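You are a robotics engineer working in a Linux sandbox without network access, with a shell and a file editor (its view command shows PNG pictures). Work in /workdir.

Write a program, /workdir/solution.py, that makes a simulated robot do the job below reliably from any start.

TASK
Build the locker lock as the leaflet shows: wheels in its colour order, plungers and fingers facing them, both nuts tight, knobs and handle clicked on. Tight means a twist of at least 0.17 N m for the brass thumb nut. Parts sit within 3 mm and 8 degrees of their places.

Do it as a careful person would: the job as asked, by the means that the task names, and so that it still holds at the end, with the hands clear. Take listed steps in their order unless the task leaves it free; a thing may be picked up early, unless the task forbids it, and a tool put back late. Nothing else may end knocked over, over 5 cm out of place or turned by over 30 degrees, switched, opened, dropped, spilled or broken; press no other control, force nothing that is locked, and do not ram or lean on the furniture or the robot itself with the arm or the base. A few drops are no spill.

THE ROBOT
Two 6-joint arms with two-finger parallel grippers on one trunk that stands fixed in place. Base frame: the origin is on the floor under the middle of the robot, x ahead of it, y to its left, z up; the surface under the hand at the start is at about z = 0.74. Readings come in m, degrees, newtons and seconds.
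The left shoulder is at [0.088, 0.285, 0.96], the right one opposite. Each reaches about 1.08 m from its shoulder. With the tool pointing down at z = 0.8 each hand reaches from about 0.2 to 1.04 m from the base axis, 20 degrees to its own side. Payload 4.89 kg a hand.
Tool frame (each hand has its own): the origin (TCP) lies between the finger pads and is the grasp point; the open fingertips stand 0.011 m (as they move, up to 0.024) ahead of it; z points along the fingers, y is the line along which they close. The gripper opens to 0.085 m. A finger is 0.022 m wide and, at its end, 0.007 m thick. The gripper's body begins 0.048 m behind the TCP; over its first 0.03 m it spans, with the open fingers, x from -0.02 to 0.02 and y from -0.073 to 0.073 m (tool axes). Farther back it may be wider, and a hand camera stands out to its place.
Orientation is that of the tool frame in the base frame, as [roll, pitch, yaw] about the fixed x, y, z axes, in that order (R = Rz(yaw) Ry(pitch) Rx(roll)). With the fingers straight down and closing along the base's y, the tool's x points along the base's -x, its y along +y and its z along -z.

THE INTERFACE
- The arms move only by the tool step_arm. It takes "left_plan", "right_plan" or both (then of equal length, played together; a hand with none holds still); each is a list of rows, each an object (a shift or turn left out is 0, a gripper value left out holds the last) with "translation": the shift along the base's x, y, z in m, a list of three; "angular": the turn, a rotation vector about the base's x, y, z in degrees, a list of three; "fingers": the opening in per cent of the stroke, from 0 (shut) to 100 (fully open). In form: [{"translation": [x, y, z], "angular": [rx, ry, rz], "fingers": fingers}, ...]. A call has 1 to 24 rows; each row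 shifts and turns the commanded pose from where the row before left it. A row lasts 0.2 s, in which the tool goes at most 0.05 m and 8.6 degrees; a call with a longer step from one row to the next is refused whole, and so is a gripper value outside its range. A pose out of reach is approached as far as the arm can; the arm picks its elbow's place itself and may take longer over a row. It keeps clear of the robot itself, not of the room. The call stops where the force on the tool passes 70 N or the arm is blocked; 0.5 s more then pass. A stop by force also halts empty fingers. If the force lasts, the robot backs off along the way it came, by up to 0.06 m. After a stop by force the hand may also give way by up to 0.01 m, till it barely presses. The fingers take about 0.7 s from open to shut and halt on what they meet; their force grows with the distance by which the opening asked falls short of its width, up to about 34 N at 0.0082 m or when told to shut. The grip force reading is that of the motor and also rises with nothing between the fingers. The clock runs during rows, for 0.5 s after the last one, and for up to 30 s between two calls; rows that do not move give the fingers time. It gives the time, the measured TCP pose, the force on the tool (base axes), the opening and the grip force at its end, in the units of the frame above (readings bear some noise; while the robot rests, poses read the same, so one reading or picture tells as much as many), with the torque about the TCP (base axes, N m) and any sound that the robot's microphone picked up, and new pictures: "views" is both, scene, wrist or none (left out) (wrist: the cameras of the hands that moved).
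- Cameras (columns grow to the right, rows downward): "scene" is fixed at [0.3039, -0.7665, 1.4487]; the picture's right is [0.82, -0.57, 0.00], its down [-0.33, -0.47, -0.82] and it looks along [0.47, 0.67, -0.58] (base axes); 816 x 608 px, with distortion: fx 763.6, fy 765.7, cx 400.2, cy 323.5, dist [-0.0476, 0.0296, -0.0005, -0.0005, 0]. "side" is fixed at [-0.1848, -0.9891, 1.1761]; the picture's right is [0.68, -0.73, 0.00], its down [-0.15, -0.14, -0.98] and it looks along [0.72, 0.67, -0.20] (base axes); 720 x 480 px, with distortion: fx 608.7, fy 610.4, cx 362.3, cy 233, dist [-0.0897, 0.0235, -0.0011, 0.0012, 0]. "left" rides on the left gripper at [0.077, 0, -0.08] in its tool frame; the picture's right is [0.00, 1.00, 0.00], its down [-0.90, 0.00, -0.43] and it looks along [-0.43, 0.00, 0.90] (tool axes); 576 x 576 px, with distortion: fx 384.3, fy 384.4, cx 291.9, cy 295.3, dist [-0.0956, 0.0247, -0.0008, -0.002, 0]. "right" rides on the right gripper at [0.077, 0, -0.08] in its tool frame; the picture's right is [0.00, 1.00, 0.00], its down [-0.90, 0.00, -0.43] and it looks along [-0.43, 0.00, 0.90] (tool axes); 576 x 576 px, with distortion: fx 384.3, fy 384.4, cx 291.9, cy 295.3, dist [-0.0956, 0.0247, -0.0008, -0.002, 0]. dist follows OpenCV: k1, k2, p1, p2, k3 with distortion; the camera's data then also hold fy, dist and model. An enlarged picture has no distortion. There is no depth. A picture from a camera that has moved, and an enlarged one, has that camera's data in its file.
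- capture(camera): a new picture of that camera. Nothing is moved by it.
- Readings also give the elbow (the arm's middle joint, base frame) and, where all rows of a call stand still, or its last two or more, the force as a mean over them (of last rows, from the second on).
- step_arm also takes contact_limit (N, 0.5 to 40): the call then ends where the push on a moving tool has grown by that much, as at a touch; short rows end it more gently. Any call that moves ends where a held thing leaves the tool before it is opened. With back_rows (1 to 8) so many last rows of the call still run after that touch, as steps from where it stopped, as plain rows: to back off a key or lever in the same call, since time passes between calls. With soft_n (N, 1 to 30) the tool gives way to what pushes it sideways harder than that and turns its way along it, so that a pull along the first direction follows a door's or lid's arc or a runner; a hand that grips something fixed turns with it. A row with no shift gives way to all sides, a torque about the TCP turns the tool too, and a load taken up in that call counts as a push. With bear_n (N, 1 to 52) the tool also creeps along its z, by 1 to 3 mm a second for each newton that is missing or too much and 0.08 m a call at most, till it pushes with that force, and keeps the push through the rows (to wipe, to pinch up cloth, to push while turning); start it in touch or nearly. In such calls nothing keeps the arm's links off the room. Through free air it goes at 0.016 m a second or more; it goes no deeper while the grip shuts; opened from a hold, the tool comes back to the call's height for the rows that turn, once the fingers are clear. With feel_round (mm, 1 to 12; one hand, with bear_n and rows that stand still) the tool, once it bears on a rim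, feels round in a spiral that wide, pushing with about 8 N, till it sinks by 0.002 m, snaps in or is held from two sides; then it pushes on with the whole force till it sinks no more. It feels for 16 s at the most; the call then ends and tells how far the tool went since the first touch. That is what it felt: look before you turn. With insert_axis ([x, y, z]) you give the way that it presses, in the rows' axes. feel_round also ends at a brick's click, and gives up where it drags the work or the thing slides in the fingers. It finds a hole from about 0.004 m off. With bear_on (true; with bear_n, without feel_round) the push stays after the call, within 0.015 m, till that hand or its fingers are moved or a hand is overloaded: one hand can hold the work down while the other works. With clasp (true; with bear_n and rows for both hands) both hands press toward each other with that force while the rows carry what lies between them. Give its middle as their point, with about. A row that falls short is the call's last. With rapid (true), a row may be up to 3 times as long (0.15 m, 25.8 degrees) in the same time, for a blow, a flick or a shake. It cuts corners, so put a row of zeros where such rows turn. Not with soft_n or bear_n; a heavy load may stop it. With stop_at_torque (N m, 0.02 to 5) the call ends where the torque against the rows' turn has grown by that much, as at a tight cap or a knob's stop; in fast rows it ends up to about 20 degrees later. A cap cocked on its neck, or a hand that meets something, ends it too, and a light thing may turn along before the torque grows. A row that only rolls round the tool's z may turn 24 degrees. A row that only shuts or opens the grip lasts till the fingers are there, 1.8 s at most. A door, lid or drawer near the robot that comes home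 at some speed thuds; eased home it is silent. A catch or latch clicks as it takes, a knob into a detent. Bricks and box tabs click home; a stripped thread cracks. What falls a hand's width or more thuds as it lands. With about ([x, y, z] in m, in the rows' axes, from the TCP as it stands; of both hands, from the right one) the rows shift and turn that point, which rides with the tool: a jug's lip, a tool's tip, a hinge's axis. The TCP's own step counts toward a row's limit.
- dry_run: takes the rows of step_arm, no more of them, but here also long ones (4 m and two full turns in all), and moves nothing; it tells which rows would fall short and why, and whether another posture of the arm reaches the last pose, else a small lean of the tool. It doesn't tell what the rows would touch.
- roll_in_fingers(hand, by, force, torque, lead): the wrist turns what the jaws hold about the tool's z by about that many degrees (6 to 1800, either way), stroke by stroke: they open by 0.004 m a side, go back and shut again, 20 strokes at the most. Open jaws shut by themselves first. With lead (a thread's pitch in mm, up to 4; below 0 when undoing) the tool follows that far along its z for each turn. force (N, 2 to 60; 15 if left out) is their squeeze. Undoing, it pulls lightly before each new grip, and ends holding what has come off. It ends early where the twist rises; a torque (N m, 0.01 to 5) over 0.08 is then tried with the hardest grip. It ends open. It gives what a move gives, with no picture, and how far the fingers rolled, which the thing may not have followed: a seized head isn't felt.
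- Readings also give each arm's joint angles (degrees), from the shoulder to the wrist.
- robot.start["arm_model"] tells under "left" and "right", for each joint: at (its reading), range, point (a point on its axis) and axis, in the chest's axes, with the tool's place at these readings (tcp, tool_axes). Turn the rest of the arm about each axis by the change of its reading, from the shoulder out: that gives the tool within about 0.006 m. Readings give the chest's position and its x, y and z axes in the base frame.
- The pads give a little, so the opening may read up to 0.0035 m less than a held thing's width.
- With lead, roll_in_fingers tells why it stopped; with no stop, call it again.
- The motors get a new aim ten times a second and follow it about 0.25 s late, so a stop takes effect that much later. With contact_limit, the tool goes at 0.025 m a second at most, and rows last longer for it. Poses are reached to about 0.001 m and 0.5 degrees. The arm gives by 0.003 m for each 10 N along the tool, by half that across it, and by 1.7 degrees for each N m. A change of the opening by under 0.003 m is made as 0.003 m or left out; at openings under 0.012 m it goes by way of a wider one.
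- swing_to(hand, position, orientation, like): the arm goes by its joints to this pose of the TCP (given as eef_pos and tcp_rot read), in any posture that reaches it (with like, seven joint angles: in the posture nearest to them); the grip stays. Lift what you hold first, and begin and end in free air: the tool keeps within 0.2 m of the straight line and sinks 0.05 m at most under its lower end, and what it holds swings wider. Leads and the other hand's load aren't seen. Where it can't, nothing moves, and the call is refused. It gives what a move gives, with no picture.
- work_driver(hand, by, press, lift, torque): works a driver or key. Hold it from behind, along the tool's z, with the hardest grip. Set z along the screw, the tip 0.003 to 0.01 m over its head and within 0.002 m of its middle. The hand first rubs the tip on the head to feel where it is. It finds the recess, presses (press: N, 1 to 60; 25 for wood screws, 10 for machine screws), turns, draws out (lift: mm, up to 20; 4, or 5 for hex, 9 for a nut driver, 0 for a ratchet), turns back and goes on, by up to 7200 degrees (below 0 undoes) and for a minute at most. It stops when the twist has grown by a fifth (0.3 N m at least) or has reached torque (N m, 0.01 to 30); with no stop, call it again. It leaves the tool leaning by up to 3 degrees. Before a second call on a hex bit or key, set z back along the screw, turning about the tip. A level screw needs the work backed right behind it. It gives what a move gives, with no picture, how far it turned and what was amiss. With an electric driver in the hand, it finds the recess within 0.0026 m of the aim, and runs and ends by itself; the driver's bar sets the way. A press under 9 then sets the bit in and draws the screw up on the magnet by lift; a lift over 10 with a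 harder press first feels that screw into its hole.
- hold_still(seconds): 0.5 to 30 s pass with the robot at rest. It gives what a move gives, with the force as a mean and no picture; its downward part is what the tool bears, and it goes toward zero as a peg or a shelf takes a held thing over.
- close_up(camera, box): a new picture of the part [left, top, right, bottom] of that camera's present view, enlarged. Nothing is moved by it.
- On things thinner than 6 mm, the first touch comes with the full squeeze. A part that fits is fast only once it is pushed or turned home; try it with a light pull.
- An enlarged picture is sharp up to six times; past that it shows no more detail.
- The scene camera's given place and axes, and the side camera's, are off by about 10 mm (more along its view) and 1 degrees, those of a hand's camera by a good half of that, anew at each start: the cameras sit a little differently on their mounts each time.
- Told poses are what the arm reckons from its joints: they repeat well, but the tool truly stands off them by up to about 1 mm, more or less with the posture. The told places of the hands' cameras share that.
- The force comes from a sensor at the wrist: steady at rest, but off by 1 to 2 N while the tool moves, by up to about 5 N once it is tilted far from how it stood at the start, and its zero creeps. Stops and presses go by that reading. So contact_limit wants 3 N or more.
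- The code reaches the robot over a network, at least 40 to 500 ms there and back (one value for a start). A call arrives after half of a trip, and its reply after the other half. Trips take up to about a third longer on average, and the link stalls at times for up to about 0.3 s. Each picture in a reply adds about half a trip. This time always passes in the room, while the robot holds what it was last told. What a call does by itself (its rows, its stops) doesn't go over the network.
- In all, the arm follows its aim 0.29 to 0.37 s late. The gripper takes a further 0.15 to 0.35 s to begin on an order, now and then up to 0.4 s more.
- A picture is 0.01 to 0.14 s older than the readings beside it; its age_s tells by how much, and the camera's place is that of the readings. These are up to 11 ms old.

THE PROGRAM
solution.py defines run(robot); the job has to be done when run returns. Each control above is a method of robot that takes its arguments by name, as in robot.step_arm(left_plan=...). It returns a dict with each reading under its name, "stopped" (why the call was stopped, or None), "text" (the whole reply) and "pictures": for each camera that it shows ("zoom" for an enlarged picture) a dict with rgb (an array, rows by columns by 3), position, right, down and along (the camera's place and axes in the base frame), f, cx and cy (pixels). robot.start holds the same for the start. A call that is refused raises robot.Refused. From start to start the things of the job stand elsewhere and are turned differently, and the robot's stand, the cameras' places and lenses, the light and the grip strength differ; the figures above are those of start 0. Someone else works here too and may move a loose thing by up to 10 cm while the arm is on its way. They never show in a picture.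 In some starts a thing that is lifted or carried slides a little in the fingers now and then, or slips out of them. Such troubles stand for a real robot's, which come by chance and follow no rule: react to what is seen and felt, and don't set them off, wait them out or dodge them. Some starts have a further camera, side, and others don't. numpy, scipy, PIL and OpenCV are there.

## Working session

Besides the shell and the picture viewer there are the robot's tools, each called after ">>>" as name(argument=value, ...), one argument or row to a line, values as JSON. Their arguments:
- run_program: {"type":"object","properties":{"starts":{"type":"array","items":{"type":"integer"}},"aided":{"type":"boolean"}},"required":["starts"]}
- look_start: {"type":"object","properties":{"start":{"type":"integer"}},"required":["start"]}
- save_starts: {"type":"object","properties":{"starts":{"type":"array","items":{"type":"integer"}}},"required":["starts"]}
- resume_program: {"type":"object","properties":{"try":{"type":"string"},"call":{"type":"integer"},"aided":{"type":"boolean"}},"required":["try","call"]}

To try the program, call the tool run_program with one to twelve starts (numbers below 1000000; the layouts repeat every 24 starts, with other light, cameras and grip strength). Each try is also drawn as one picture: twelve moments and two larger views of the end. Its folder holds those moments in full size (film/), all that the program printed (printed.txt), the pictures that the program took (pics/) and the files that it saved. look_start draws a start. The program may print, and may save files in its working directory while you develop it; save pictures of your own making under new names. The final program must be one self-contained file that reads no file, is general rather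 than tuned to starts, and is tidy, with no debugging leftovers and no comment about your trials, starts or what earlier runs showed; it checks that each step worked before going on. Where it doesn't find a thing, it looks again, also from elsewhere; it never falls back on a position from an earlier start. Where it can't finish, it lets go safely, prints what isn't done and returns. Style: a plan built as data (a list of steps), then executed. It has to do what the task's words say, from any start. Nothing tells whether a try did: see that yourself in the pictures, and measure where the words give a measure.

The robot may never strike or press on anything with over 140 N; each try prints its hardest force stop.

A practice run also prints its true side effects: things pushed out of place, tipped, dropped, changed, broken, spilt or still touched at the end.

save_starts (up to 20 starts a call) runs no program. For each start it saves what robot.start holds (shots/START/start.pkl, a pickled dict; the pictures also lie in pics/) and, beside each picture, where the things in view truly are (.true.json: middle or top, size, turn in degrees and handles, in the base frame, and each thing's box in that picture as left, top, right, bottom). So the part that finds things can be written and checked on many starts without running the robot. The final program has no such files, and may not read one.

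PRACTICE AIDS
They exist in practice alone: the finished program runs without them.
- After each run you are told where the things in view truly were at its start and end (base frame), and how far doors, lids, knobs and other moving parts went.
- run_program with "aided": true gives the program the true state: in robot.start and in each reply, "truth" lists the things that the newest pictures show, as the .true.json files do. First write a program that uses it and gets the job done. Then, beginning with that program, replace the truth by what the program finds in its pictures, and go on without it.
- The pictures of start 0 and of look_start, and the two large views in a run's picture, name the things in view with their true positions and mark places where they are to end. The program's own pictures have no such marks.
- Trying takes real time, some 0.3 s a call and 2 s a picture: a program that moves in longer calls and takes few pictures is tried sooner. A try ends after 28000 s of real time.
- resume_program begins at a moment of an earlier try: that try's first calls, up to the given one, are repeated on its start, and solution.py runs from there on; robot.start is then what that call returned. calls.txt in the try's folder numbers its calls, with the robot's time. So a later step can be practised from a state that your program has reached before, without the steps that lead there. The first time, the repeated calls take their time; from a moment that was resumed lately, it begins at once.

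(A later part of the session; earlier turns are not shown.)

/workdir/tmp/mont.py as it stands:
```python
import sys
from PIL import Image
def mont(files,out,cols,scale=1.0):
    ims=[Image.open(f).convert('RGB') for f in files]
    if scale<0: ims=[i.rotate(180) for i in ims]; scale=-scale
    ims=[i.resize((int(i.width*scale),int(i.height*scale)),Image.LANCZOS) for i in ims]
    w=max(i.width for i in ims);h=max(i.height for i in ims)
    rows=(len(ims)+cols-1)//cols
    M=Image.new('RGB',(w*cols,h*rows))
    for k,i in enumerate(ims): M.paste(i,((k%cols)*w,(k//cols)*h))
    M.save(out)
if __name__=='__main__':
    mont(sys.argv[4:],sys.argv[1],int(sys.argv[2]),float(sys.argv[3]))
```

View /workdir/tmp/m1.png

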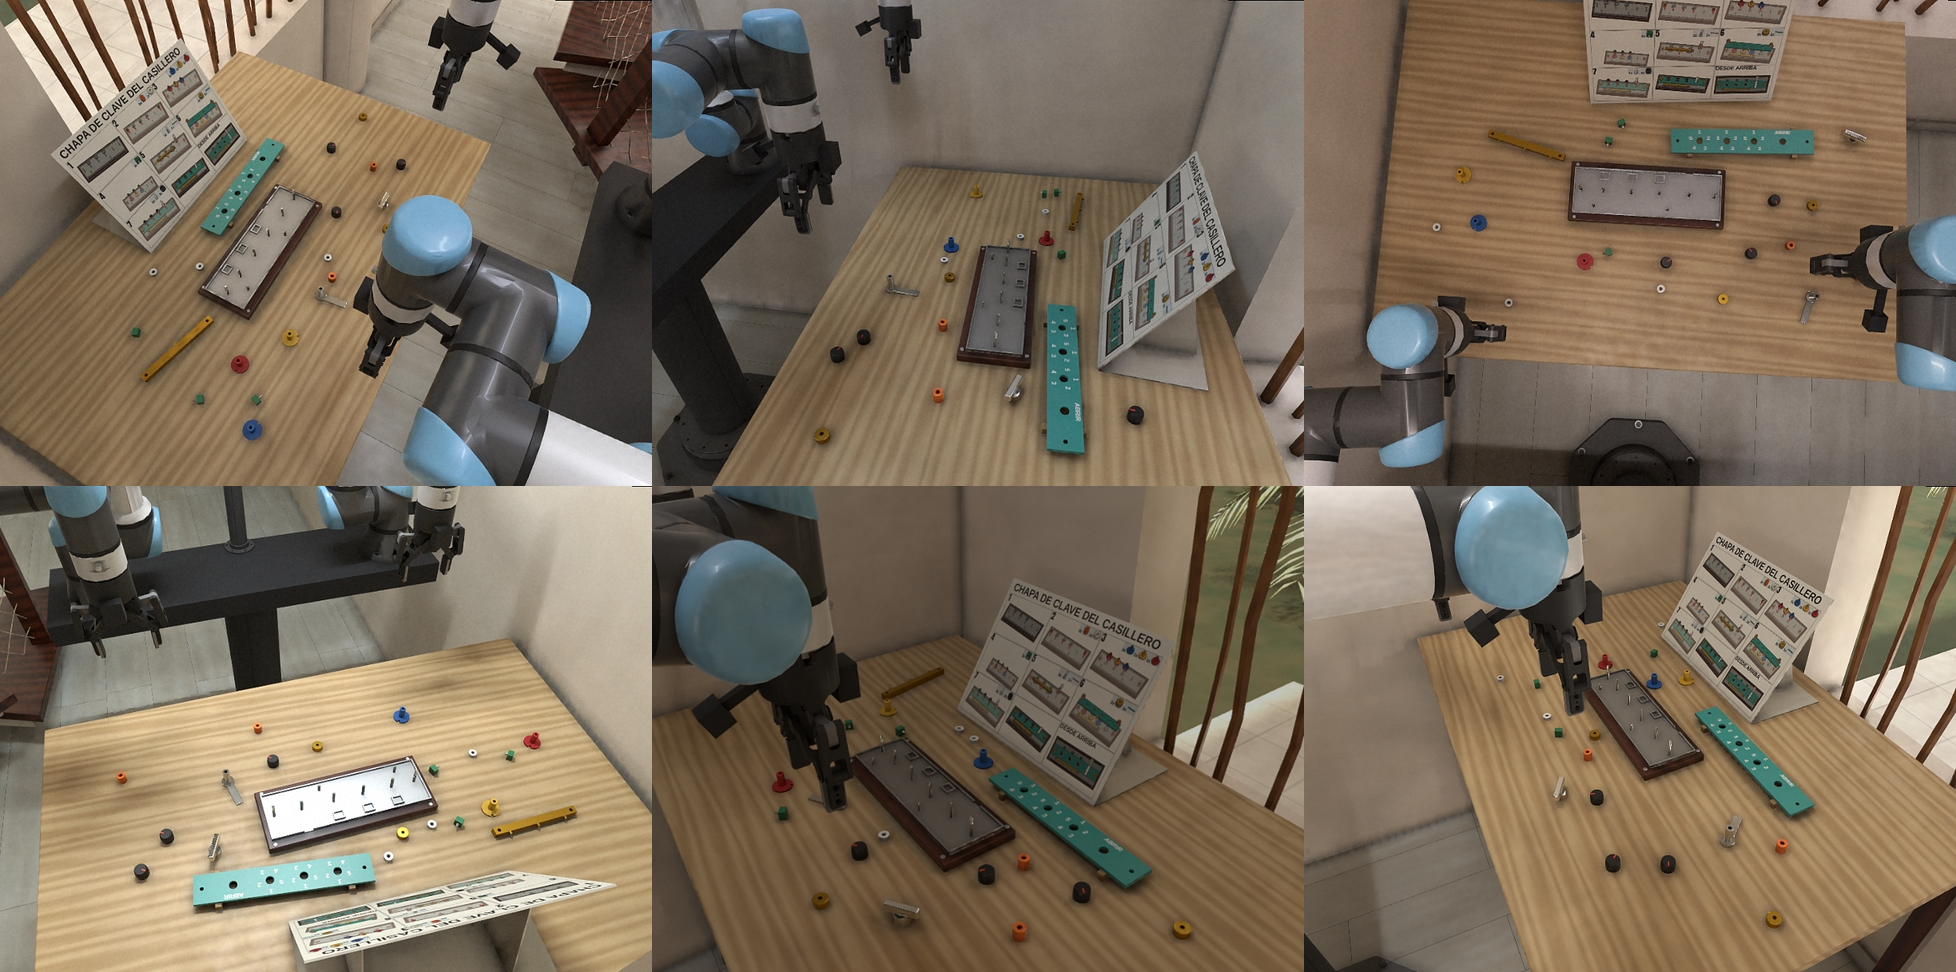

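View /workdir/tmp/m2.png

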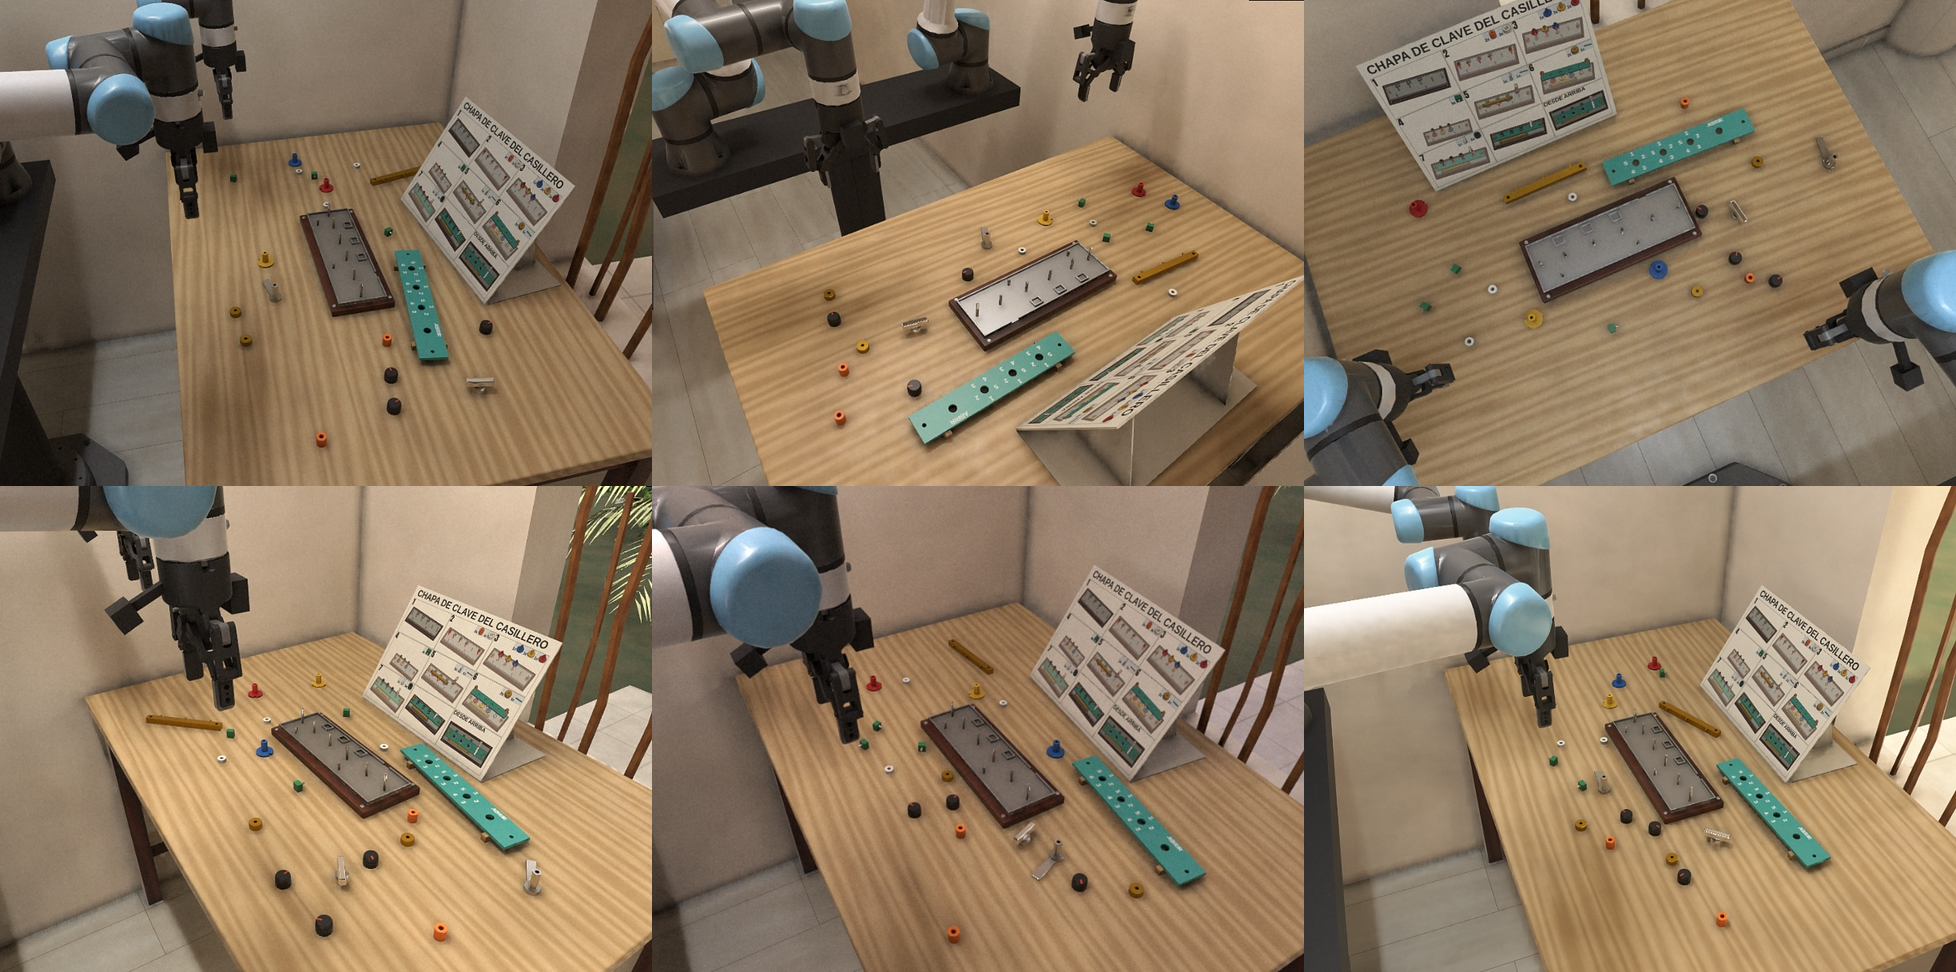

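```bash
cd /workdir; python3 - <<'E'
import json,glob,pickle
import numpy as np
from collections import defaultdict
D=defaultdict(list)
for s in range(24):
    for t in json.load(open(f'shots/{s}/pics/000_scene.true.json'))['things']:
        c=np.array(t['centre'][:2])
        dl=np.linalg.norm(c-[0.06,0.42]);dr=np.linalg.norm(c-[0.06,-0.42])
        D[t['name'].split()[-1]].append((round(min(dl,dr),3),s,'L' if dl<dr else 'R',t['centre'][0],t['centre'][1],t['yaw']))
for k,v in D.items():
    v.sort(reverse=True);print(k,len(v),sum(a[0]>0.9 for a in v),sum(a[2]=='L' for a in v),[(float(a[0]),)+a[1:] for a in v[:(24 if k in('bar','cover') else 6)]])
for th in range(0,80,10):
    t=np.radians(th); dz=0.765+0.242*np.cos(t)-0.1*np.sin(t)-0.96
    print(th,np.sqrt(0.817**2-dz**2)+0.1*np.cos(t)+0.242*np.sin(t))
E
```

```text
collar 72 18 68 [(1.045, 17, 'L', 1.105, 0.43, 169.0), (1.04, 2, 'L', 1.058, 0.127, 67.0), (1.012, 16, 'L', 1.031, 0.135, 128.0), (1.001, 2, 'L', 0.994, 0.059, 23.0), (0.996, 16, 'L', 1.028, 0.185, -57.0), (0.994, 12, 'L', 1.041, 0.259, 130.0)]
wheel 72 19 69 [(1.028, 4, 'L', 1.001, 0.007, 175.0), (1.027, 7, 'L', 1.018, 0.051, 19.0), (1.017, 20, 'L', 1.076, 0.374, -124.0), (1.008, 8, 'L', 0.991, 0.034, 39.0), (1.007, 16, 'L', 1.0, 0.06, -174.0), (1.002, 17, 'L', 1.029, 0.164, 72.0)]
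spring 72 22 70 [(1.041, 5, 'L', 1.098, 0.337, 42.0), (1.033, 11, 'L', 1.055, 0.144, -78.0), (1.005, 14, 'L', 1.011, 0.096, -65.0), (0.976, 18, 'L', 0.981, 0.097, 24.0), (0.97, 9, 'L', 1.001, 0.183, -15.0), (0.964, 0, 'L', 1.0, 0.205, -115.0)]
bar 24 16 24 [(1.062, 9, 'L', 1.117, 0.313, 176.0), (1.038, 10, 'L', 1.098, 0.389, -74.0), (1.036, 18, 'L', 1.093, 0.342, -168.0), (1.01, 20, 'L', 1.021, 0.108, -89.0), (1.003, 6, 'L', 1.062, 0.38, 87.0), (0.997, 16, 'L', 1.057, 0.425, 13.0), (0.977, 0, 'L', 1.036, 0.368, 110.0), (0.973, 5, 'L', 0.981, 0.105, -73.0), (0.963, 4, 'L', 1.008, 0.25, -90.0), (0.962, 23, 'L', 0.986, 0.16, 114.0), (0.962, 13, 'L', 1.021, 0.37, -99.0), (0.96, 22, 'L', 1.018, 0.356, 95.0), (0.945, 15, 'L', 1.004, 0.379, -90.0), (0.938, 1, 'L', 0.992, 0.318, 174.0), (0.918, 2, 'L', 0.953, 0.206, -87.0), (0.903, 8, 'L', 0.963, 0.443, -115.0), (0.895, 14, 'L', 0.948, 0.312, 75.0), (0.89, 19, 'L', 0.949, 0.376, 85.0), (0.885, 11, 'L', 0.939, 0.523, -99.0), (0.824, 12, 'L', 0.883, 0.379, -105.0), (0.807, 7, 'L', 0.832, 0.185, -170.0), (0.779, 17, 'L', 0.827, 0.555, 96.0), (0.61, 3, 'L', 0.649, 0.579, 5.0), (0.586, 21, 'L', 0.634, 0.303, -45.0)]
cam 24 1 6 [(1.007, 9, 'L', 1.001, 0.061, -109.0), (0.87, 7, 'R', 0.915, -0.257, 49.0), (0.863, 21, 'R', 0.922, -0.455, -49.0), (0.859, 11, 'R', 0.886, -0.185, -32.0), (0.828, 1, 'R', 0.867, -0.236, 135.0), (0.816, 17, 'R', 0.863, -0.273, -52.0)]
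spacer 48 1 4 [(1.02, 20, 'R', 1.063, -0.236, -80.0), (0.884, 1, 'R', 0.906, -0.165, 53.0), (0.879, 3, 'R', 0.88, -0.104, 7.0), (0.878, 11, 'R', 0.931, -0.306, -33.0), (0.86, 17, 'R', 0.917, -0.343, 112.0), (0.855, 16, 'R', 0.887, -0.203, -127.0)]
cover 24 24 0 [(0.997, 12, 'R', 0.988, -0.055, -88.0), (0.985, 10, 'R', 0.996, -0.113, -93.0), (0.979, 19, 'R', 0.992, -0.12, -89.0), (0.979, 17, 'R', 0.997, -0.136, -90.0), (0.976, 1, 'R', 0.995, -0.139, -89.0), (0.973, 11, 'R', 0.98, -0.103, -87.0), (0.97, 9, 'R', 0.997, -0.169, -84.0), (0.967, 16, 'R', 0.994, -0.168, -89.0), (0.965, 15, 'R', 0.981, -0.132, -98.0), (0.963, 7, 'R', 1.005, -0.236, -90.0), (0.962, 23, 'R', 0.995, -0.194, -87.0), (0.962, 3, 'R', 0.966, -0.096, -96.0), (0.96, 8, 'R', 1.002, -0.233, -87.0), (0.957, 14, 'R', 0.986, -0.18, -87.0), (0.955, 2, 'R', 0.989, -0.2, -86.0), (0.954, 5, 'R', 0.984, -0.184, -84.0), (0.951, 6, 'R', 0.985, -0.201, -83.0), (0.949, 22, 'R', 1.0, -0.289, -95.0), (0.947, 18, 'R', 0.968, -0.15, -100.0), (0.945, 20, 'R', 0.974, -0.18, -92.0), (0.943, 13, 'R', 0.976, -0.197, -89.0), (0.931, 21, 'R', 0.973, -0.238, -98.0), (0.926, 4, 'R', 0.963, -0.215, -95.0), (0.923, 0, 'R', 0.958, -0.205, -104.0)]
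knob 48 4 4 [(1.044, 13, 'R', 1.094, -0.273, 81.0), (1.029, 18, 'R', 1.075, -0.249, -76.0), (0.922, 3, 'L', 0.95, 0.181, 96.0), (0.914, 10, 'R', 0.974, -0.4, -159.0), (0.894, 11, 'R', 0.888, -0.084, 25.0), (0.892, 8, 'R', 0.949, -0.489, 67.0)]
0 0.9156469824623885
10 0.9570911360689874
20 0.9937361618201785
30 1.0238343042670826
40 1.0458103104261762
50 1.0583774329465137
60 1.0606373365552046
70 1.0521583228503877
```

```bash
cd /workdir; pip list 2>/dev/null | head -50; which gcc g++ cc; mkdir -p dev; cat > dev/exlib.py <<'E'
import numpy as np, json, time, pickle, os
from scipy.spatial.transform import Rotation as Rot
DOWN=Rot.from_euler('xyz',[180,0,180],degrees=True)
def ori(yaw,tilt=0,tdir=0):
    ax=np.array([np.sin(np.radians(tdir)),-np.cos(np.radians(tdir)),0])
    return Rot.from_rotvec(ax*tilt,degrees=True)*Rot.from_euler('z',yaw,degrees=True)*DOWN
class X:
    def __init__(s,robot): s.robot=robot; s.last=robot.start
    def pose(s,h):
        r=s.last
        return np.array(r[h+'_eef_pos']), Rot.from_euler('xyz',r[h+'_tcp_rot'],degrees=True)
    def rows(s,h,p,R,n=None):
        p0,R0=s.pose(h)
        d=np.array(p)-p0; rv=(R*R0.inv()).as_rotvec(degrees=True)
        n=n or int(max(1,np.ceil(np.linalg.norm(d)/0.045),np.ceil(np.linalg.norm(rv)/8)))
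        return [{'translation':list(d/n),'angular':list(rv/n)} for _ in range(n)]
    def show(s,h,tag=''):
        r=s.last
        print(tag,h[0],r['clock'],r[h+'_eef_pos'],r[h+'_tcp_rot'],'F',r[h+'_ft_force'],'w',r[h+'_grip_width'],r[h+'_finger_force'],r['stopped'])
    def step(s,h,rows,tag='',**kw):
        t=time.time()
        s.last=s.robot.step_arm(**{h+'_plan':rows},**kw); s.show(h,tag+' %.1fs'%(time.time()-t)); return s.last
    def move(s,h,p,R,fingers=None,**kw):
        rows=s.rows(h,p,R)
        if fingers is not None: rows[0]['fingers']=fingers
        return s.step(h,rows,'move %s'%np.round(p,4),**kw)
    def both(s,L,Rr,**kw):
        n=max(len(s.rows('left',*L)),len(s.rows('right',*Rr)))
        s.last=s.robot.step_arm(left_plan=s.rows('left',*L,n=n),right_plan=s.rows('right',*Rr,n=n),**kw)
        s.show('left',str(np.round(L[0],4))); s.show('right',str(np.round(Rr[0],4))); return s.last
    @staticmethod
    def cam(c,R): return np.array(c)-R.apply([0.077,0,-0.08]),R
    @staticmethod
    def aim(t,R,d): return X.cam(np.array(t)-d*R.apply([-0.4311,0,0.9023]),R)
    def zoom(s,h,t,half):
        p,R=s.pose(h); c=p+R.apply([0.077,0,-0.08]); v=R.inv().apply(np.array(t)-c)
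        z=v@[-0.4311,0,0.9023]; u=291.9+384.3*v[1]/z; w=295.3+384.3*(v@[-0.9023,0,-0.4311])/z
        k=384.3*half/z
        return s.robot.close_up(camera=h,box=[int(u-k),int(w-k),int(u+k),int(w+k)])
E
cat dev/exlib.py > solution.py; cat >> solution.py <<'E'
def run(robot):
    x=X(robot)
    print(os.getcwd(), os.listdir('.'), os.path.exists('/workdir/dev'))
    for (cx,t,yl,yr) in ((0.60,0,0.42,-0.05),(0.78,15,0.42,-0.05),(0.78,15,0.15,-0.32),(0.60,0,0.15,-0.32)):
        x.both(x.cam([cx,yl,1.10],ori(0,t)),x.cam([cx,yr,1.10],ori(0,t)),views='wrist')
        if t and yr>-0.1: x.zoom('right',[1.2,-0.07,0.92],0.1)
E
```

```text
which: no gcc in (/usr/local/sbin:/usr/local/bin:/usr/sbin:/usr/bin:/sbin:/bin)
which: no g++ in (/usr/local/sbin:/usr/local/bin:/usr/sbin:/usr/bin:/sbin:/bin)
which: no cc in (/usr/local/sbin:/usr/local/bin:/usr/sbin:/usr/bin:/sbin:/bin)
```

>>> run_program(
  starts=[24],
)

```text
start 24: the program crashed; ended at 4 s after 3 calls; force stops 0; side effects: none; picture: runs/004_start24/film.png
truly, at the start (base frame, m): white collar middle [0.735, 0.24, 0.744], turned -50.0 degrees; red code wheel middle [0.962, 0.026, 0.755], turned -15.0 degrees; green click spring middle [0.578, 0.215, 0.749], turned -82.0 degrees; white collar middle [0.882, 0.288, 0.744], turned 13.0 degrees; yellow code wheel middle [0.932, 0.47, 0.755], turned 73.0 degrees; green click spring middle [0.678, 0.145, 0.749], turned -75.0 degrees; white collar middle [0.786, 0.337, 0.744], turned 170.0 degrees; blue code wheel middle [0.977, 0.115, 0.755], turned 93.0 degrees; green click spring middle [1.001, 0.205, 0.749], turned -115.0 degrees; brass fence bar middle [1.036, 0.368, 0.747], turned 110.0 degrees; steel latch cam middle [0.846, -0.479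, 0.76], turned 4.0 degrees; orange spacer middle [0.669, 0.051, 0.75], turned -67.0 degrees; orange spacer middle [0.618, -0.216, 0.75], turned 5.0 degrees; teal lock cover middle [0.958, -0.205, 0.757], turned -104.0 degrees; black number knob middle [0.717, -0.023, 0.75], turned 3.0 degrees; black number knob middle [0.612, -0.09, 0.75], turned -93.0 degrees
truly, at the end (base frame, m): white collar middle [0.735, 0.24, 0.744], turned -50.0 degrees; red code wheel middle [0.962, 0.026, 0.755], turned -15.0 degrees; green click spring middle [0.578, 0.215, 0.749], turned -82.0 degrees; white collar middle [0.882, 0.288, 0.744], turned 13.0 degrees; yellow code wheel middle [0.932, 0.47, 0.755], turned 73.0 degrees; green click spring middle [0.678, 0.145, 0.749], turned -75.0 degrees; white collar middle [0.786, 0.337, 0.744], turned 170.0 degrees; blue code wheel middle [0.977, 0.115, 0.755], turned 93.0 degrees; green click spring middle [1.001, 0.205, 0.749], turned -115.0 degrees; brass fence bar middle [1.036, 0.368, 0.747], turned 110.0 degrees; steel latch cam middle [0.846, -0.479, 0.76], turned 4.0 degrees; orange spacer middle [0.669, 0.051, 0.75], turned -67.0 degrees; orange spacer middle [0.618, -0.216, 0.75], turned 5.0 degrees; teal lock cover middle [0.958, -0.205, 0.757], turned -104.0 degrees; black number knob middle [0.717, -0.023, 0.75], turned 3.0 degrees; black number knob middle [0.612, -0.09, 0.75], turned -93.0 degrees
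/workdir/runs/004_start24 ['.link', 'solution.py', 'printed.txt', 'pics'] True
[0.677 0.42  1.02 ] l 1.7 [0.677, 0.4198, 1.0202] [-179.9, -0.1, -180.0] F [0.2, -0.1, 0.1] w 0.0851 0.0 None
[ 0.677 -0.05   1.02 ] r 1.7 [0.6767, -0.0495, 1.0199] [-179.9, 0.0, 180.0] F [0.0, -1.0, 0.2] w 0.0851 0.1 None
[0.8751 0.42   1.0427] l 3.5 [0.875, 0.4191, 1.0425] [179.8, 14.8, 180.0] F [0.0, 0.4, 0.3] w 0.0851 0.1 None
[ 0.8751 -0.05    1.0427] r 3.5 [0.8757, -0.0511, 1.043] [179.8, 14.7, 179.9] F [1.5, -0.7, -0.5] w 0.0851 0.1 None
Traceback (most recent call last):
  File "solution.py", line 45, in run
    if t and yr>-0.1: x.zoom('right',[1.2,-0.07,0.92],0.1)
                      ~~~~~~^^^^^^^^^^^^^^^^^^^^^^^^^^^^^^
  File "solution.py", line 39, in zoom
    return s.robot.close_up(camera=h,box=[int(u-k),int(w-k),int(u+k),int(w+k)])
           ~~~~~~~~~~~~~~~~^^^^^^^^^^^^^^^^^^^^^^^^^^^^^^^^^^^^^^^^^^^^^^^^^^^^
Refused: 580 is not a number from 0 to 576
```

```bash
cd /workdir; python3 - <<'E'
s=open('dev/exlib.py').read()
s=s.replace("        return s.robot.close_up(camera=h,box=[int(u-k),int(w-k),int(u+k),int(w+k)])","        k=int(min(k,288)); u=int(np.clip(u,k,576-k)); w=int(np.clip(w,k,576-k))\n        return s.robot.close_up(camera=h,box=[u-k,w-k,u+k,w+k])")
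open('dev/exlib.py','w').write(s)
E
cat dev/exlib.py > solution.py; cat >> solution.py <<'E'
def run(robot):
    x=X(robot)
    for (cx,t,yl,yr) in ((0.60,0,0.42,-0.05),(0.78,15,0.42,-0.05),(0.78,15,0.15,-0.32),(0.60,0,0.15,-0.32)):
        x.both(x.cam([cx,yl,1.10],ori(0,t)),x.cam([cx,yr,1.10],ori(0,t)),views='wrist')
    x.both(([0.6,0.42,1.0],DOWN),([0.6,-0.2,1.0],DOWN))
    h='right'
    # motion test
    for k in range(2): x.step(h,[{}],'zero')
    for k in range(3): x.step(h,[{'translation':[0.0005,0,0]}],'+0.5x')
    x.step(h,[{'translation':[0.04,0.01,-0.02]}]*3,'big')
    for k in range(2): x.step(h,[{}],'zero')
    x.last=robot.hold_still(seconds=1); x.show(h,'hold')
    x.step(h,[{'translation':[-0.04,-0.01,0.02]}]*3,'back')
    for k in range(2): x.step(h,[{}],'zero')
    # base views
    for yaw,tilt in ((0,0),(60,5),(120,20),(-60,5)):
        R=ori(yaw+20,tilt,30)
        if yaw==-60: x.move(h,[0.75,0,0.97],ori(30))
        x.move(h,*x.aim([0.86,0.03,0.76],R,0.27),views='wrist')
        for y in (-0.08,0.03,0.14): x.zoom(h,[0.86,y,0.76],0.075)
    x.move(h,[0.75,0,0.97],ori(0))
    for t,half in (([0.717,-0.023,0.75],0.025),([0.618,-0.216,0.75],0.025),([0.80,-0.28,0.745],0.025),([0.846,-0.479,0.76],0.05),([0.935,-0.45,0.76],0.05),([0.958,-0.205,0.757],0.18)):
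        for yaw,tilt,d in ((0,25,0.2),(70,0,0.2)):
            if t[0]>0.9 and yaw: tilt=10
            x.move(h,*x.aim(t,ori(yaw,tilt,0),d if half<0.1 else 0.28))
            x.zoom(h,t,half)
            if half>0.1:
                x.zoom(h,np.array(t)+[0.02,0.08,0],0.09); x.zoom(h,np.array(t)-[0.02,0.08,0],0.09)
    x.move(h,[0.6,-0.4,1.0],DOWN)
    for f in (60,30,15,0):
        x.step(h,[{'fingers':f}],views='wrist')
    h='left'
    for t,half in (([0.735,0.24,0.744],0.025),([0.678,0.145,0.749],0.025),([0.932,0.47,0.755],0.03),([0.977,0.115,0.755],0.03),([0.962,0.026,0.755],0.03),([1.036,0.368,0.747],0.1)):
        for yaw,tilt,d in ((0,25,0.2),(-60,0,0.2)):
            if t[0]>0.9 and yaw: tilt=25
            x.move(h,*x.aim(t,ori(yaw,tilt,-10),d))
            x.zoom(h,t,half)
            if half>=0.1:
                x.zoom(h,np.array(t)+[-0.02,0.055,0],0.045); x.zoom(h,np.array(t)-[-0.02,0.055,0],0.045)
    robot.capture(camera='scene');robot.capture(camera='side')
    print('\n'*1500)
E
```

```text
(no output)
```

>>> run_program(
  starts=[24],
  aided=true,
)

```text
start 24: the program ran to its end; ended at 116 s after 98 calls; force stops 0; side effects: none; picture: runs/005_start24/film.png
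truly, at the start (base frame, m): white collar middle [0.735, 0.24, 0.744], turned -50.0 degrees; red code wheel middle [0.962, 0.026, 0.755], turned -15.0 degrees; green click spring middle [0.578, 0.215, 0.749], turned -82.0 degrees; white collar middle [0.882, 0.288, 0.744], turned 13.0 degrees; yellow code wheel middle [0.932, 0.47, 0.755], turned 73.0 degrees; green click spring middle [0.678, 0.145, 0.749], turned -75.0 degrees; white collar middle [0.786, 0.337, 0.744], turned 170.0 degrees; blue code wheel middle [0.977, 0.115, 0.755], turned 93.0 degrees; green click spring middle [1.001, 0.205, 0.749], turned -115.0 degrees; brass fence bar middle [1.036, 0.368, 0.747], turned 110.0 degrees; steel latch cam middle [0.846, -0.479, 0.76], turned 4.0 degrees; orange spacer middle [0.669, 0.051, 0.75], turned -67.0 degrees; orange spacer middle [0.618, -0.216, 0.75], turned 5.0 degrees; teal lock cover middle [0.958, -0.205, 0.757], turned -104.0 degrees; black number knob middle [0.717, -0.023, 0.75], turned 3.0 degrees; black number knob middle [0.612, -0.09, 0.75], turned -93.0 degrees
truly, at the end (base frame, m): white collar middle [0.735, 0.24, 0.744], turned -50.0 degrees; red code wheel middle [0.962, 0.026, 0.755], turned -15.0 degrees; green click spring middle [0.578, 0.215, 0.749], turned -82.0 degrees; white collar middle [0.882, 0.288, 0.744], turned 13.0 degrees; yellow code wheel middle [0.932, 0.47, 0.755], turned 73.0 degrees; green click spring middle [0.678, 0.145, 0.749], turned -75.0 degrees; white collar middle [0.786, 0.337, 0.744], turned 170.0 degrees; blue code wheel middle [0.977, 0.115, 0.755], turned 93.0 degrees; green click spring middle [1.001, 0.205, 0.749], turned -115.0 degrees; brass fence bar middle [1.036, 0.368, 0.747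], turned 110.0 degrees; steel latch cam middle [0.846, -0.479, 0.76], turned 4.0 degrees; orange spacer middle [0.669, 0.051, 0.75], turned -67.0 degrees; orange spacer middle [0.618, -0.216, 0.75], turned 5.0 degrees; teal lock cover middle [0.958, -0.205, 0.757], turned -104.0 degrees; black number knob middle [0.717, -0.023, 0.75], turned 3.0 degrees; black number knob middle [0.612, -0.09, 0.75], turned -93.0 degrees
51 0.0 None
move [0.8861 0.4853 0.8435] 3.4s l 99.5 [0.8849, 0.4643, 0.8418] [161.5, 17.2, 121.3] F [0.6, 1.0, 0.2] w 0.0851 0.0 stopped in row 8 (left hand): the arm was blocked (forearm on something outside); the commanded pose is now the measured one
move [0.9268 0.1222 0.8422] 3.3s l 102.7 [0.927, 0.1228, 0.8424] [-175.4, 24.6, -179.1] F [0.3, 0.5, 0.0] w 0.0851 0.1 None
move [0.9311 0.1303 0.8435] 3.0s l 105.0 [0.9307, 0.1305, 0.8438] [160.3, 15.9, 117.4] F [0.8, 0.9, 0.0] w 0.0851 0.1 None
move [0.9118 0.0332 0.8422] 3.7s l 108.2 [0.9117, 0.0317, 0.8417] [-175.4, 24.7, -179.1] F [0.9, 1.1, -0.3] w 0.0851 0.0 None
move [0.9161 0.0413 0.8435] 3.2s l 110.6 [0.9161, 0.0405, 0.8433] [160.5, 15.8, 117.2] F [0.5, 1.0, -0.1] w 0.0851 0.0 None
move [0.9858 0.3752 0.8342] 2.3s l 113.0 [0.9857, 0.3753, 0.8351] [-175.3, 24.6, -179.1] F [1.0, 0.5, 0.0] w 0.0851 0.0 None
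move [0.9901 0.3833 0.8355] 3.0s l 115.5 [0.9903, 0.3825, 0.8353] [160.0, 15.8, 117.5] F [0.5, 0.5, 0.0] w 0.0851 0.0 None
```

```bash
cd /workdir; grep -v '^$' runs/005_start24/printed.txt | cut -c1-170 | sed -n '9,56p'; cd runs/005_start24/pics; ls *.png | tr '\n' ' '; python3 ../../../tmp/mont.py ../../../tmp/m1.png 4 -0.85 $(ls 0*_left.png 0*_right.png | sort | sed -n '3,10p')
```

```text
[0.6  0.42 1.  ] l 11.9 [0.6001, 0.4204, 1.0001] [-179.9, 0.3, 179.9] F [0.3, -0.3, -0.1] w 0.0851 0.0 None
[ 0.6 -0.2  1. ] r 11.9 [0.5994, -0.1999, 0.9995] [-179.7, 0.1, -179.9] F [-0.1, -1.1, 0.0] w 0.0851 0.1 None
zero 0.6s r 12.8 [0.5997, -0.2004, 0.9996] [-179.8, 0.1, -179.9] F [0.0, -1.0, -0.3] w 0.0851 0.0 None
zero 2.0s r 13.7 [0.5997, -0.2004, 0.9997] [-179.8, 0.1, -179.9] F [0.1, -1.1, 0.0] w 0.0851 0.1 None
+0.5x 0.5s r 14.5 [0.5997, -0.2004, 0.9997] [-179.8, 0.1, -179.9] F [-0.2, -1.2, 0.0] w 0.0851 0.1 None
+0.5x 0.6s r 15.3 [0.6011, -0.2001, 0.9998] [-179.8, 0.1, -179.9] F [-0.6, -1.1, 0.3] w 0.0851 0.0 None
+0.5x 0.6s r 16.2 [0.6011, -0.2001, 0.9998] [-179.8, 0.1, -179.9] F [-0.6, -1.1, 0.1] w 0.0851 0.0 None
big 2.1s r 18.3 [0.7196, -0.1705, 0.9406] [179.9, 0.0, 180.0] F [0.0, -0.6, 0.3] w 0.0851 0.1 None
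zero 2.9s r 19.9 [0.7201, -0.1697, 0.9406] [-180.0, 0.0, 180.0] F [0.2, -0.4, -0.1] w 0.0851 0.1 None
zero 0.8s r 20.8 [0.7201, -0.1697, 0.9407] [179.9, 0.0, 180.0] F [0.2, -0.3, -0.2] w 0.0851 0.1 None
hold r 22.4 [0.7202, -0.1697, 0.9407] [179.9, 0.0, 180.0] F [-0.1, -0.7, -0.4] w 0.0851 0.1 None
back 1.2s r 23.6 [0.6004, -0.1998, 0.9995] [179.9, 0.2, -180.0] F [0.3, -0.3, 0.2] w 0.0851 0.1 None
zero 2.1s r 24.5 [0.6004, -0.1996, 1.0] [179.9, 0.0, -180.0] F [0.2, -0.8, 0.5] w 0.0851 0.1 None
zero 0.8s r 25.3 [0.6004, -0.1996, 0.9999] [179.9, 0.0, -180.0] F [0.3, -0.6, 0.2] w 0.0851 0.1 None
move [0.823  0.0165 0.9236] 3.5s r 27.7 [0.8225, 0.0162, 0.9231] [-179.9, -0.4, -160.2] F [-0.2, -0.8, 0.0] w 0.0851 0.0 None
move [ 0.8409 -0.0159  0.9208] 3.7s r 30.3 [0.8405, -0.016, 0.9224] [-176.1, 3.8, -99.5] F [-0.1, 0.1, 0.2] w 0.0851 0.0 None
move [ 0.841  -0.0237  0.9184] 3.4s r 33.0 [0.842, -0.0237, 0.918] [-161.3, -7.1, -41.5] F [1.5, 0.0, -0.9] w 0.0851 0.1 None
move [0.75 0.   0.97] 3.2s r 36.9 [0.7503, 0.0, 0.9697] [-179.8, 0.1, -150.0] F [-0.3, -0.8, 0.1] w 0.0851 0.0 None
move [0.8175 0.0482 0.9218] 5.2s r 39.3 [0.8174, 0.0483, 0.9222] [175.4, 1.8, 139.9] F [-0.5, -0.6, 0.3] w 0.0851 0.1 None
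move [0.75 0.   0.97] 2.0s r 41.6 [0.7499, -0.0005, 0.9706] [179.5, 0.0, -179.8] F [-0.3, -0.3, 0.3] w 0.0851 0.1 None
move [ 0.6662 -0.023   0.8372] 1.6s r 43.0 [0.6666, -0.0225, 0.8364] [180.0, 25.1, 179.7] F [2.0, -0.2, -1.0] w 0.0851 0.0 None
move [ 0.7138 -0.0317  0.8505] 3.1s r 45.8 [0.7133, -0.0312, 0.8504] [-179.7, -0.1, -109.8] F [-0.4, -0.5, -0.4] w 0.0851 0.1 None
move [ 0.5672 -0.216   0.8372] 2.0s r 48.5 [0.5671, -0.2166, 0.838] [179.8, 25.2, 179.8] F [2.4, 0.6, -1.2] w 0.0851 0.2 None
move [ 0.6148 -0.2247  0.8505] 2.5s r 51.3 [0.6154, -0.2245, 0.8494] [-179.9, -0.2, -110.0] F [-1.1, -0.6, 0.1] w 0.0851 0.2 None
move [ 0.7492 -0.28    0.8322] 2.4s r 54.1 [0.7497, -0.2806, 0.8324] [-179.9, 24.9, -179.9] F [1.6, 0.5, -0.8] w 0.0851 0.1 None
move [ 0.7968 -0.2887  0.8455] 2.2s r 56.8 [0.7961, -0.2883, 0.8449] [-180.0, 0.1, -109.7] F [-0.8, -0.6, 0.2] w 0.0851 0.1 None
move [ 0.7952 -0.479   0.8472] 3.0s r 59.6 [0.7948, -0.4795, 0.8477] [179.6, 25.0, 179.9] F [2.3, 0.3, -1.3] w 0.0851 0.0 None
move [ 0.8428 -0.4877  0.8605] 2.3s r 62.4 [0.8434, -0.4874, 0.8607] [-179.6, 0.1, -110.0] F [-0.4, -0.6, 0.4] w 0.0851 0.0 None
move [ 0.8842 -0.45    0.8472] 2.0s r 65.1 [0.8841, -0.4509, 0.8465] [179.7, 25.1, -180.0] F [2.3, -0.2, -0.8] w 0.0851 0.0 None
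move [ 0.9144 -0.4587  0.8584] 2.5s r 67.7 [0.9149, -0.4584, 0.8578] [-170.5, 3.4, -109.7] F [0.6, -0.1, 0.0] w 0.0851 0.0 None
move [ 0.8454 -0.205   0.895 ] 2.0s r 70.2 [0.8455, -0.2052, 0.8945] [-179.9, 25.2, 179.7] F [2.0, 0.0, -1.8] w 0.0851 0.1 None
move [ 0.9133 -0.2461  0.9244] 1.7s r 73.0 [0.9129, -0.246, 0.9248] [-170.9, 2.8, -109.6] F [0.7, -0.1, -0.5] w 0.0851 0.1 None
move [ 0.6 -0.4  1. ] 2.2s r 76.7 [0.6011, -0.399, 1.0] [-179.7, 0.3, 179.9] F [-0.6, -0.5, -0.2] w 0.0851 0.1 None
 4.6s r 78.9 [0.5998, -0.3993, 0.9999] [-179.7, 0.3, 179.9] F [-0.1, -0.4, -0.2] w 0.0513 0.0 None
 2.3s r 80.4 [0.5997, -0.3993, 1.0] [-179.7, 0.3, 179.9] F [-0.4, -0.5, 0.2] w 0.0253 0.1 None
 2.2s r 81.7 [0.5997, -0.3993, 1.0] [-179.7, 0.3, 179.9] F [-0.4, -0.4, -0.1] w 0.0132 0.0 None
 3.2s r 83.0 [0.5997, -0.3993, 1.0] [-179.7, 0.3, 179.9] F [-0.2, -0.4, 0.0] w 0.0 32.0 None
move [0.6848 0.2472 0.8312] 2.6s l 85.1 [0.685, 0.2474, 0.8313] [-175.4, 24.4, -178.7] F [0.4, 0.8, 0.1] w 0.0851 0.1 None
move [0.7304 0.248  0.8445] 4.2s l 88.5 [0.729, 0.2482, 0.8447] [-179.9, 0.1, 119.7] F [0.0, 0.3, -0.4] w 0.0851 0.0 None
move [0.6278 0.1522 0.8362] 2.6s l 91.1 [0.6282, 0.1519, 0.8374] [-175.3, 24.6, -178.6] F [0.8, 1.0, 0.1] w 0.0851 0.0 None
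move [0.6734 0.153  0.8495] 3.5s l 93.7 [0.6732, 0.153, 0.8488] [-179.9, -0.2, 119.6] F [-0.3, 0.3, -0.2] w 0.0851 0.0 None
move [0.8818 0.4772 0.8422] 2.1s l 96.2 [0.8831, 0.4754, 0.8432] [-175.1, 24.6, -179.0] F [0.5, 0.7, 0.0] w 0.0851 0.0 None
move [0.8861 0.4853 0.8435] 3.4s l 99.5 [0.8849, 0.4643, 0.8418] [161.5, 17.2, 121.3] F [0.6, 1.0, 0.2] w 0.0851 0.0 stopped in row 8 (left hand): the arm was blocked (fo
move [0.9268 0.1222 0.8422] 3.3s l 102.7 [0.927, 0.1228, 0.8424] [-175.4, 24.6, -179.1] F [0.3, 0.5, 0.0] w 0.0851 0.1 None
move [0.9311 0.1303 0.8435] 3.0s l 105.0 [0.9307, 0.1305, 0.8438] [160.3, 15.9, 117.4] F [0.8, 0.9, 0.0] w 0.0851 0.1 None
move [0.9118 0.0332 0.8422] 3.7s l 108.2 [0.9117, 0.0317, 0.8417] [-175.4, 24.7, -179.1] F [0.9, 1.1, -0.3] w 0.0851 0.0 None
move [0.9161 0.0413 0.8435] 3.2s l 110.6 [0.9161, 0.0405, 0.8433] [160.5, 15.8, 117.2] F [0.5, 1.0, -0.1] w 0.0851 0.0 None
move [0.9858 0.3752 0.8342] 2.3s l 113.0 [0.9857, 0.3753, 0.8351] [-175.3, 24.6, -179.1] F [1.0, 0.5, 0.0] w 0.0851 0.0 None
000_left.png 000_right.png 000_scene.png 000_side.png 001_left.png 001_right.png 002_left.png 002_right.png 003_left.png 003_right.png 005_left.png 005_right.png 022_right.png 023_zoom.png 024_zoom.png 025_zoom.png 026_right.png 028_zoom.png 029_zoom.png 030_zoom.png 031_right.png 032_zoom.png 033_zoom.png 034_zoom.png 037_right.png 038_zoom.png 039_zoom.png 040_zoom.png 044_zoom.png 046_zoom.png 049_zoom.png 051_zoom.png 054_zoom.png 056_zoom.png 059_zoom.png 061_zoom.png 064_zoom.png 066_zoom.png 069_zoom.png 070_zoom.png 071_zoom.png 073_zoom.png 074_zoom.png 075_zoom.png 078_right.png 079_right.png 080_right.png 082_right.png 084_zoom.png 087_zoom.png 089_zoom.png 092_zoom.png 094_zoom.png 097_zoom.png 099_zoom.png 102_zoom.png 104_zoom.png 107_zoom.png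 109_zoom.png 110_zoom.png 111_zoom.png 113_zoom.png 114_zoom.png 115_zoom.png 116_scene.png 117_side.png 
```

View /workdir/tmp/m1.png

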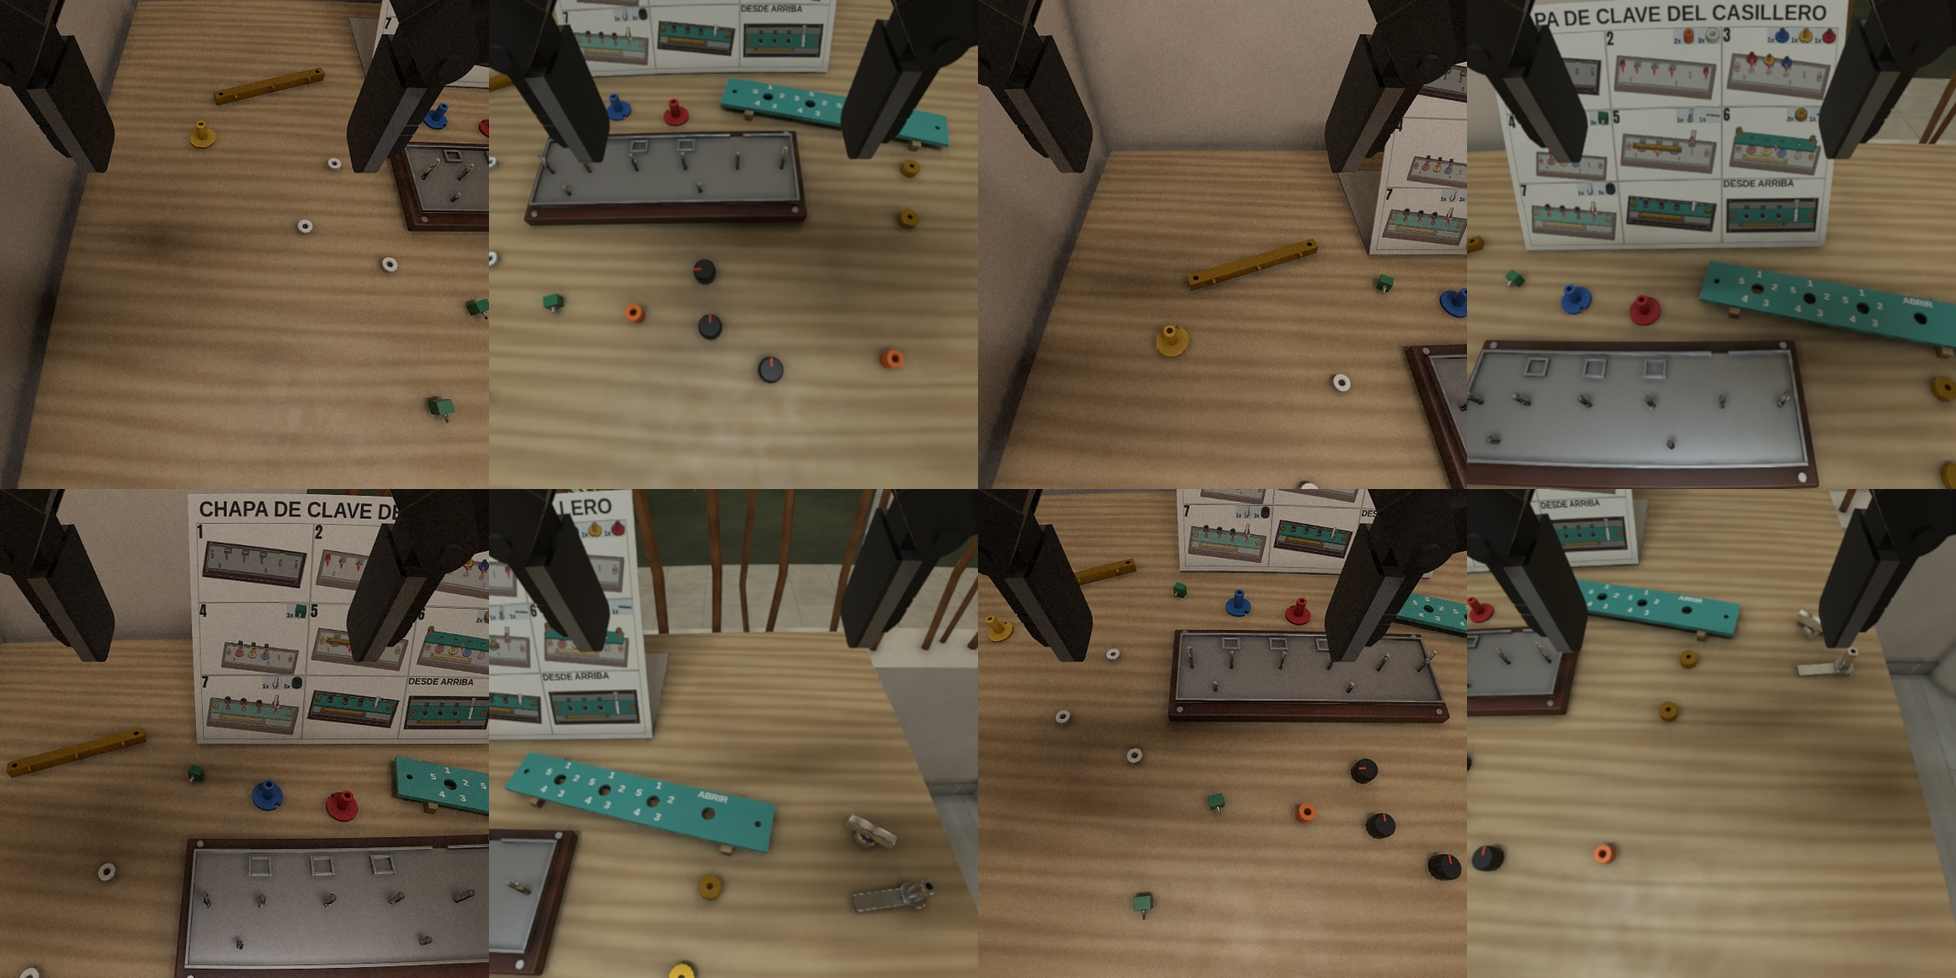

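```bash
cd /workdir/runs/005_start24/pics; python3 ../../../tmp/mont.py ../../../tmp/m1.png 5 -0.68 0{44,46,49,51,54,56,59,61,64,66,69,70,71}_zoom.png 079_right.png 082_right.png;  python3 ../../../tmp/mont.py ../../../tmp/m2.png 5 -0.68 {084,087,089,092,094,099,102,104,107,109,110,111,113,114,115}_zoom.png
```

```text
(no output)
```

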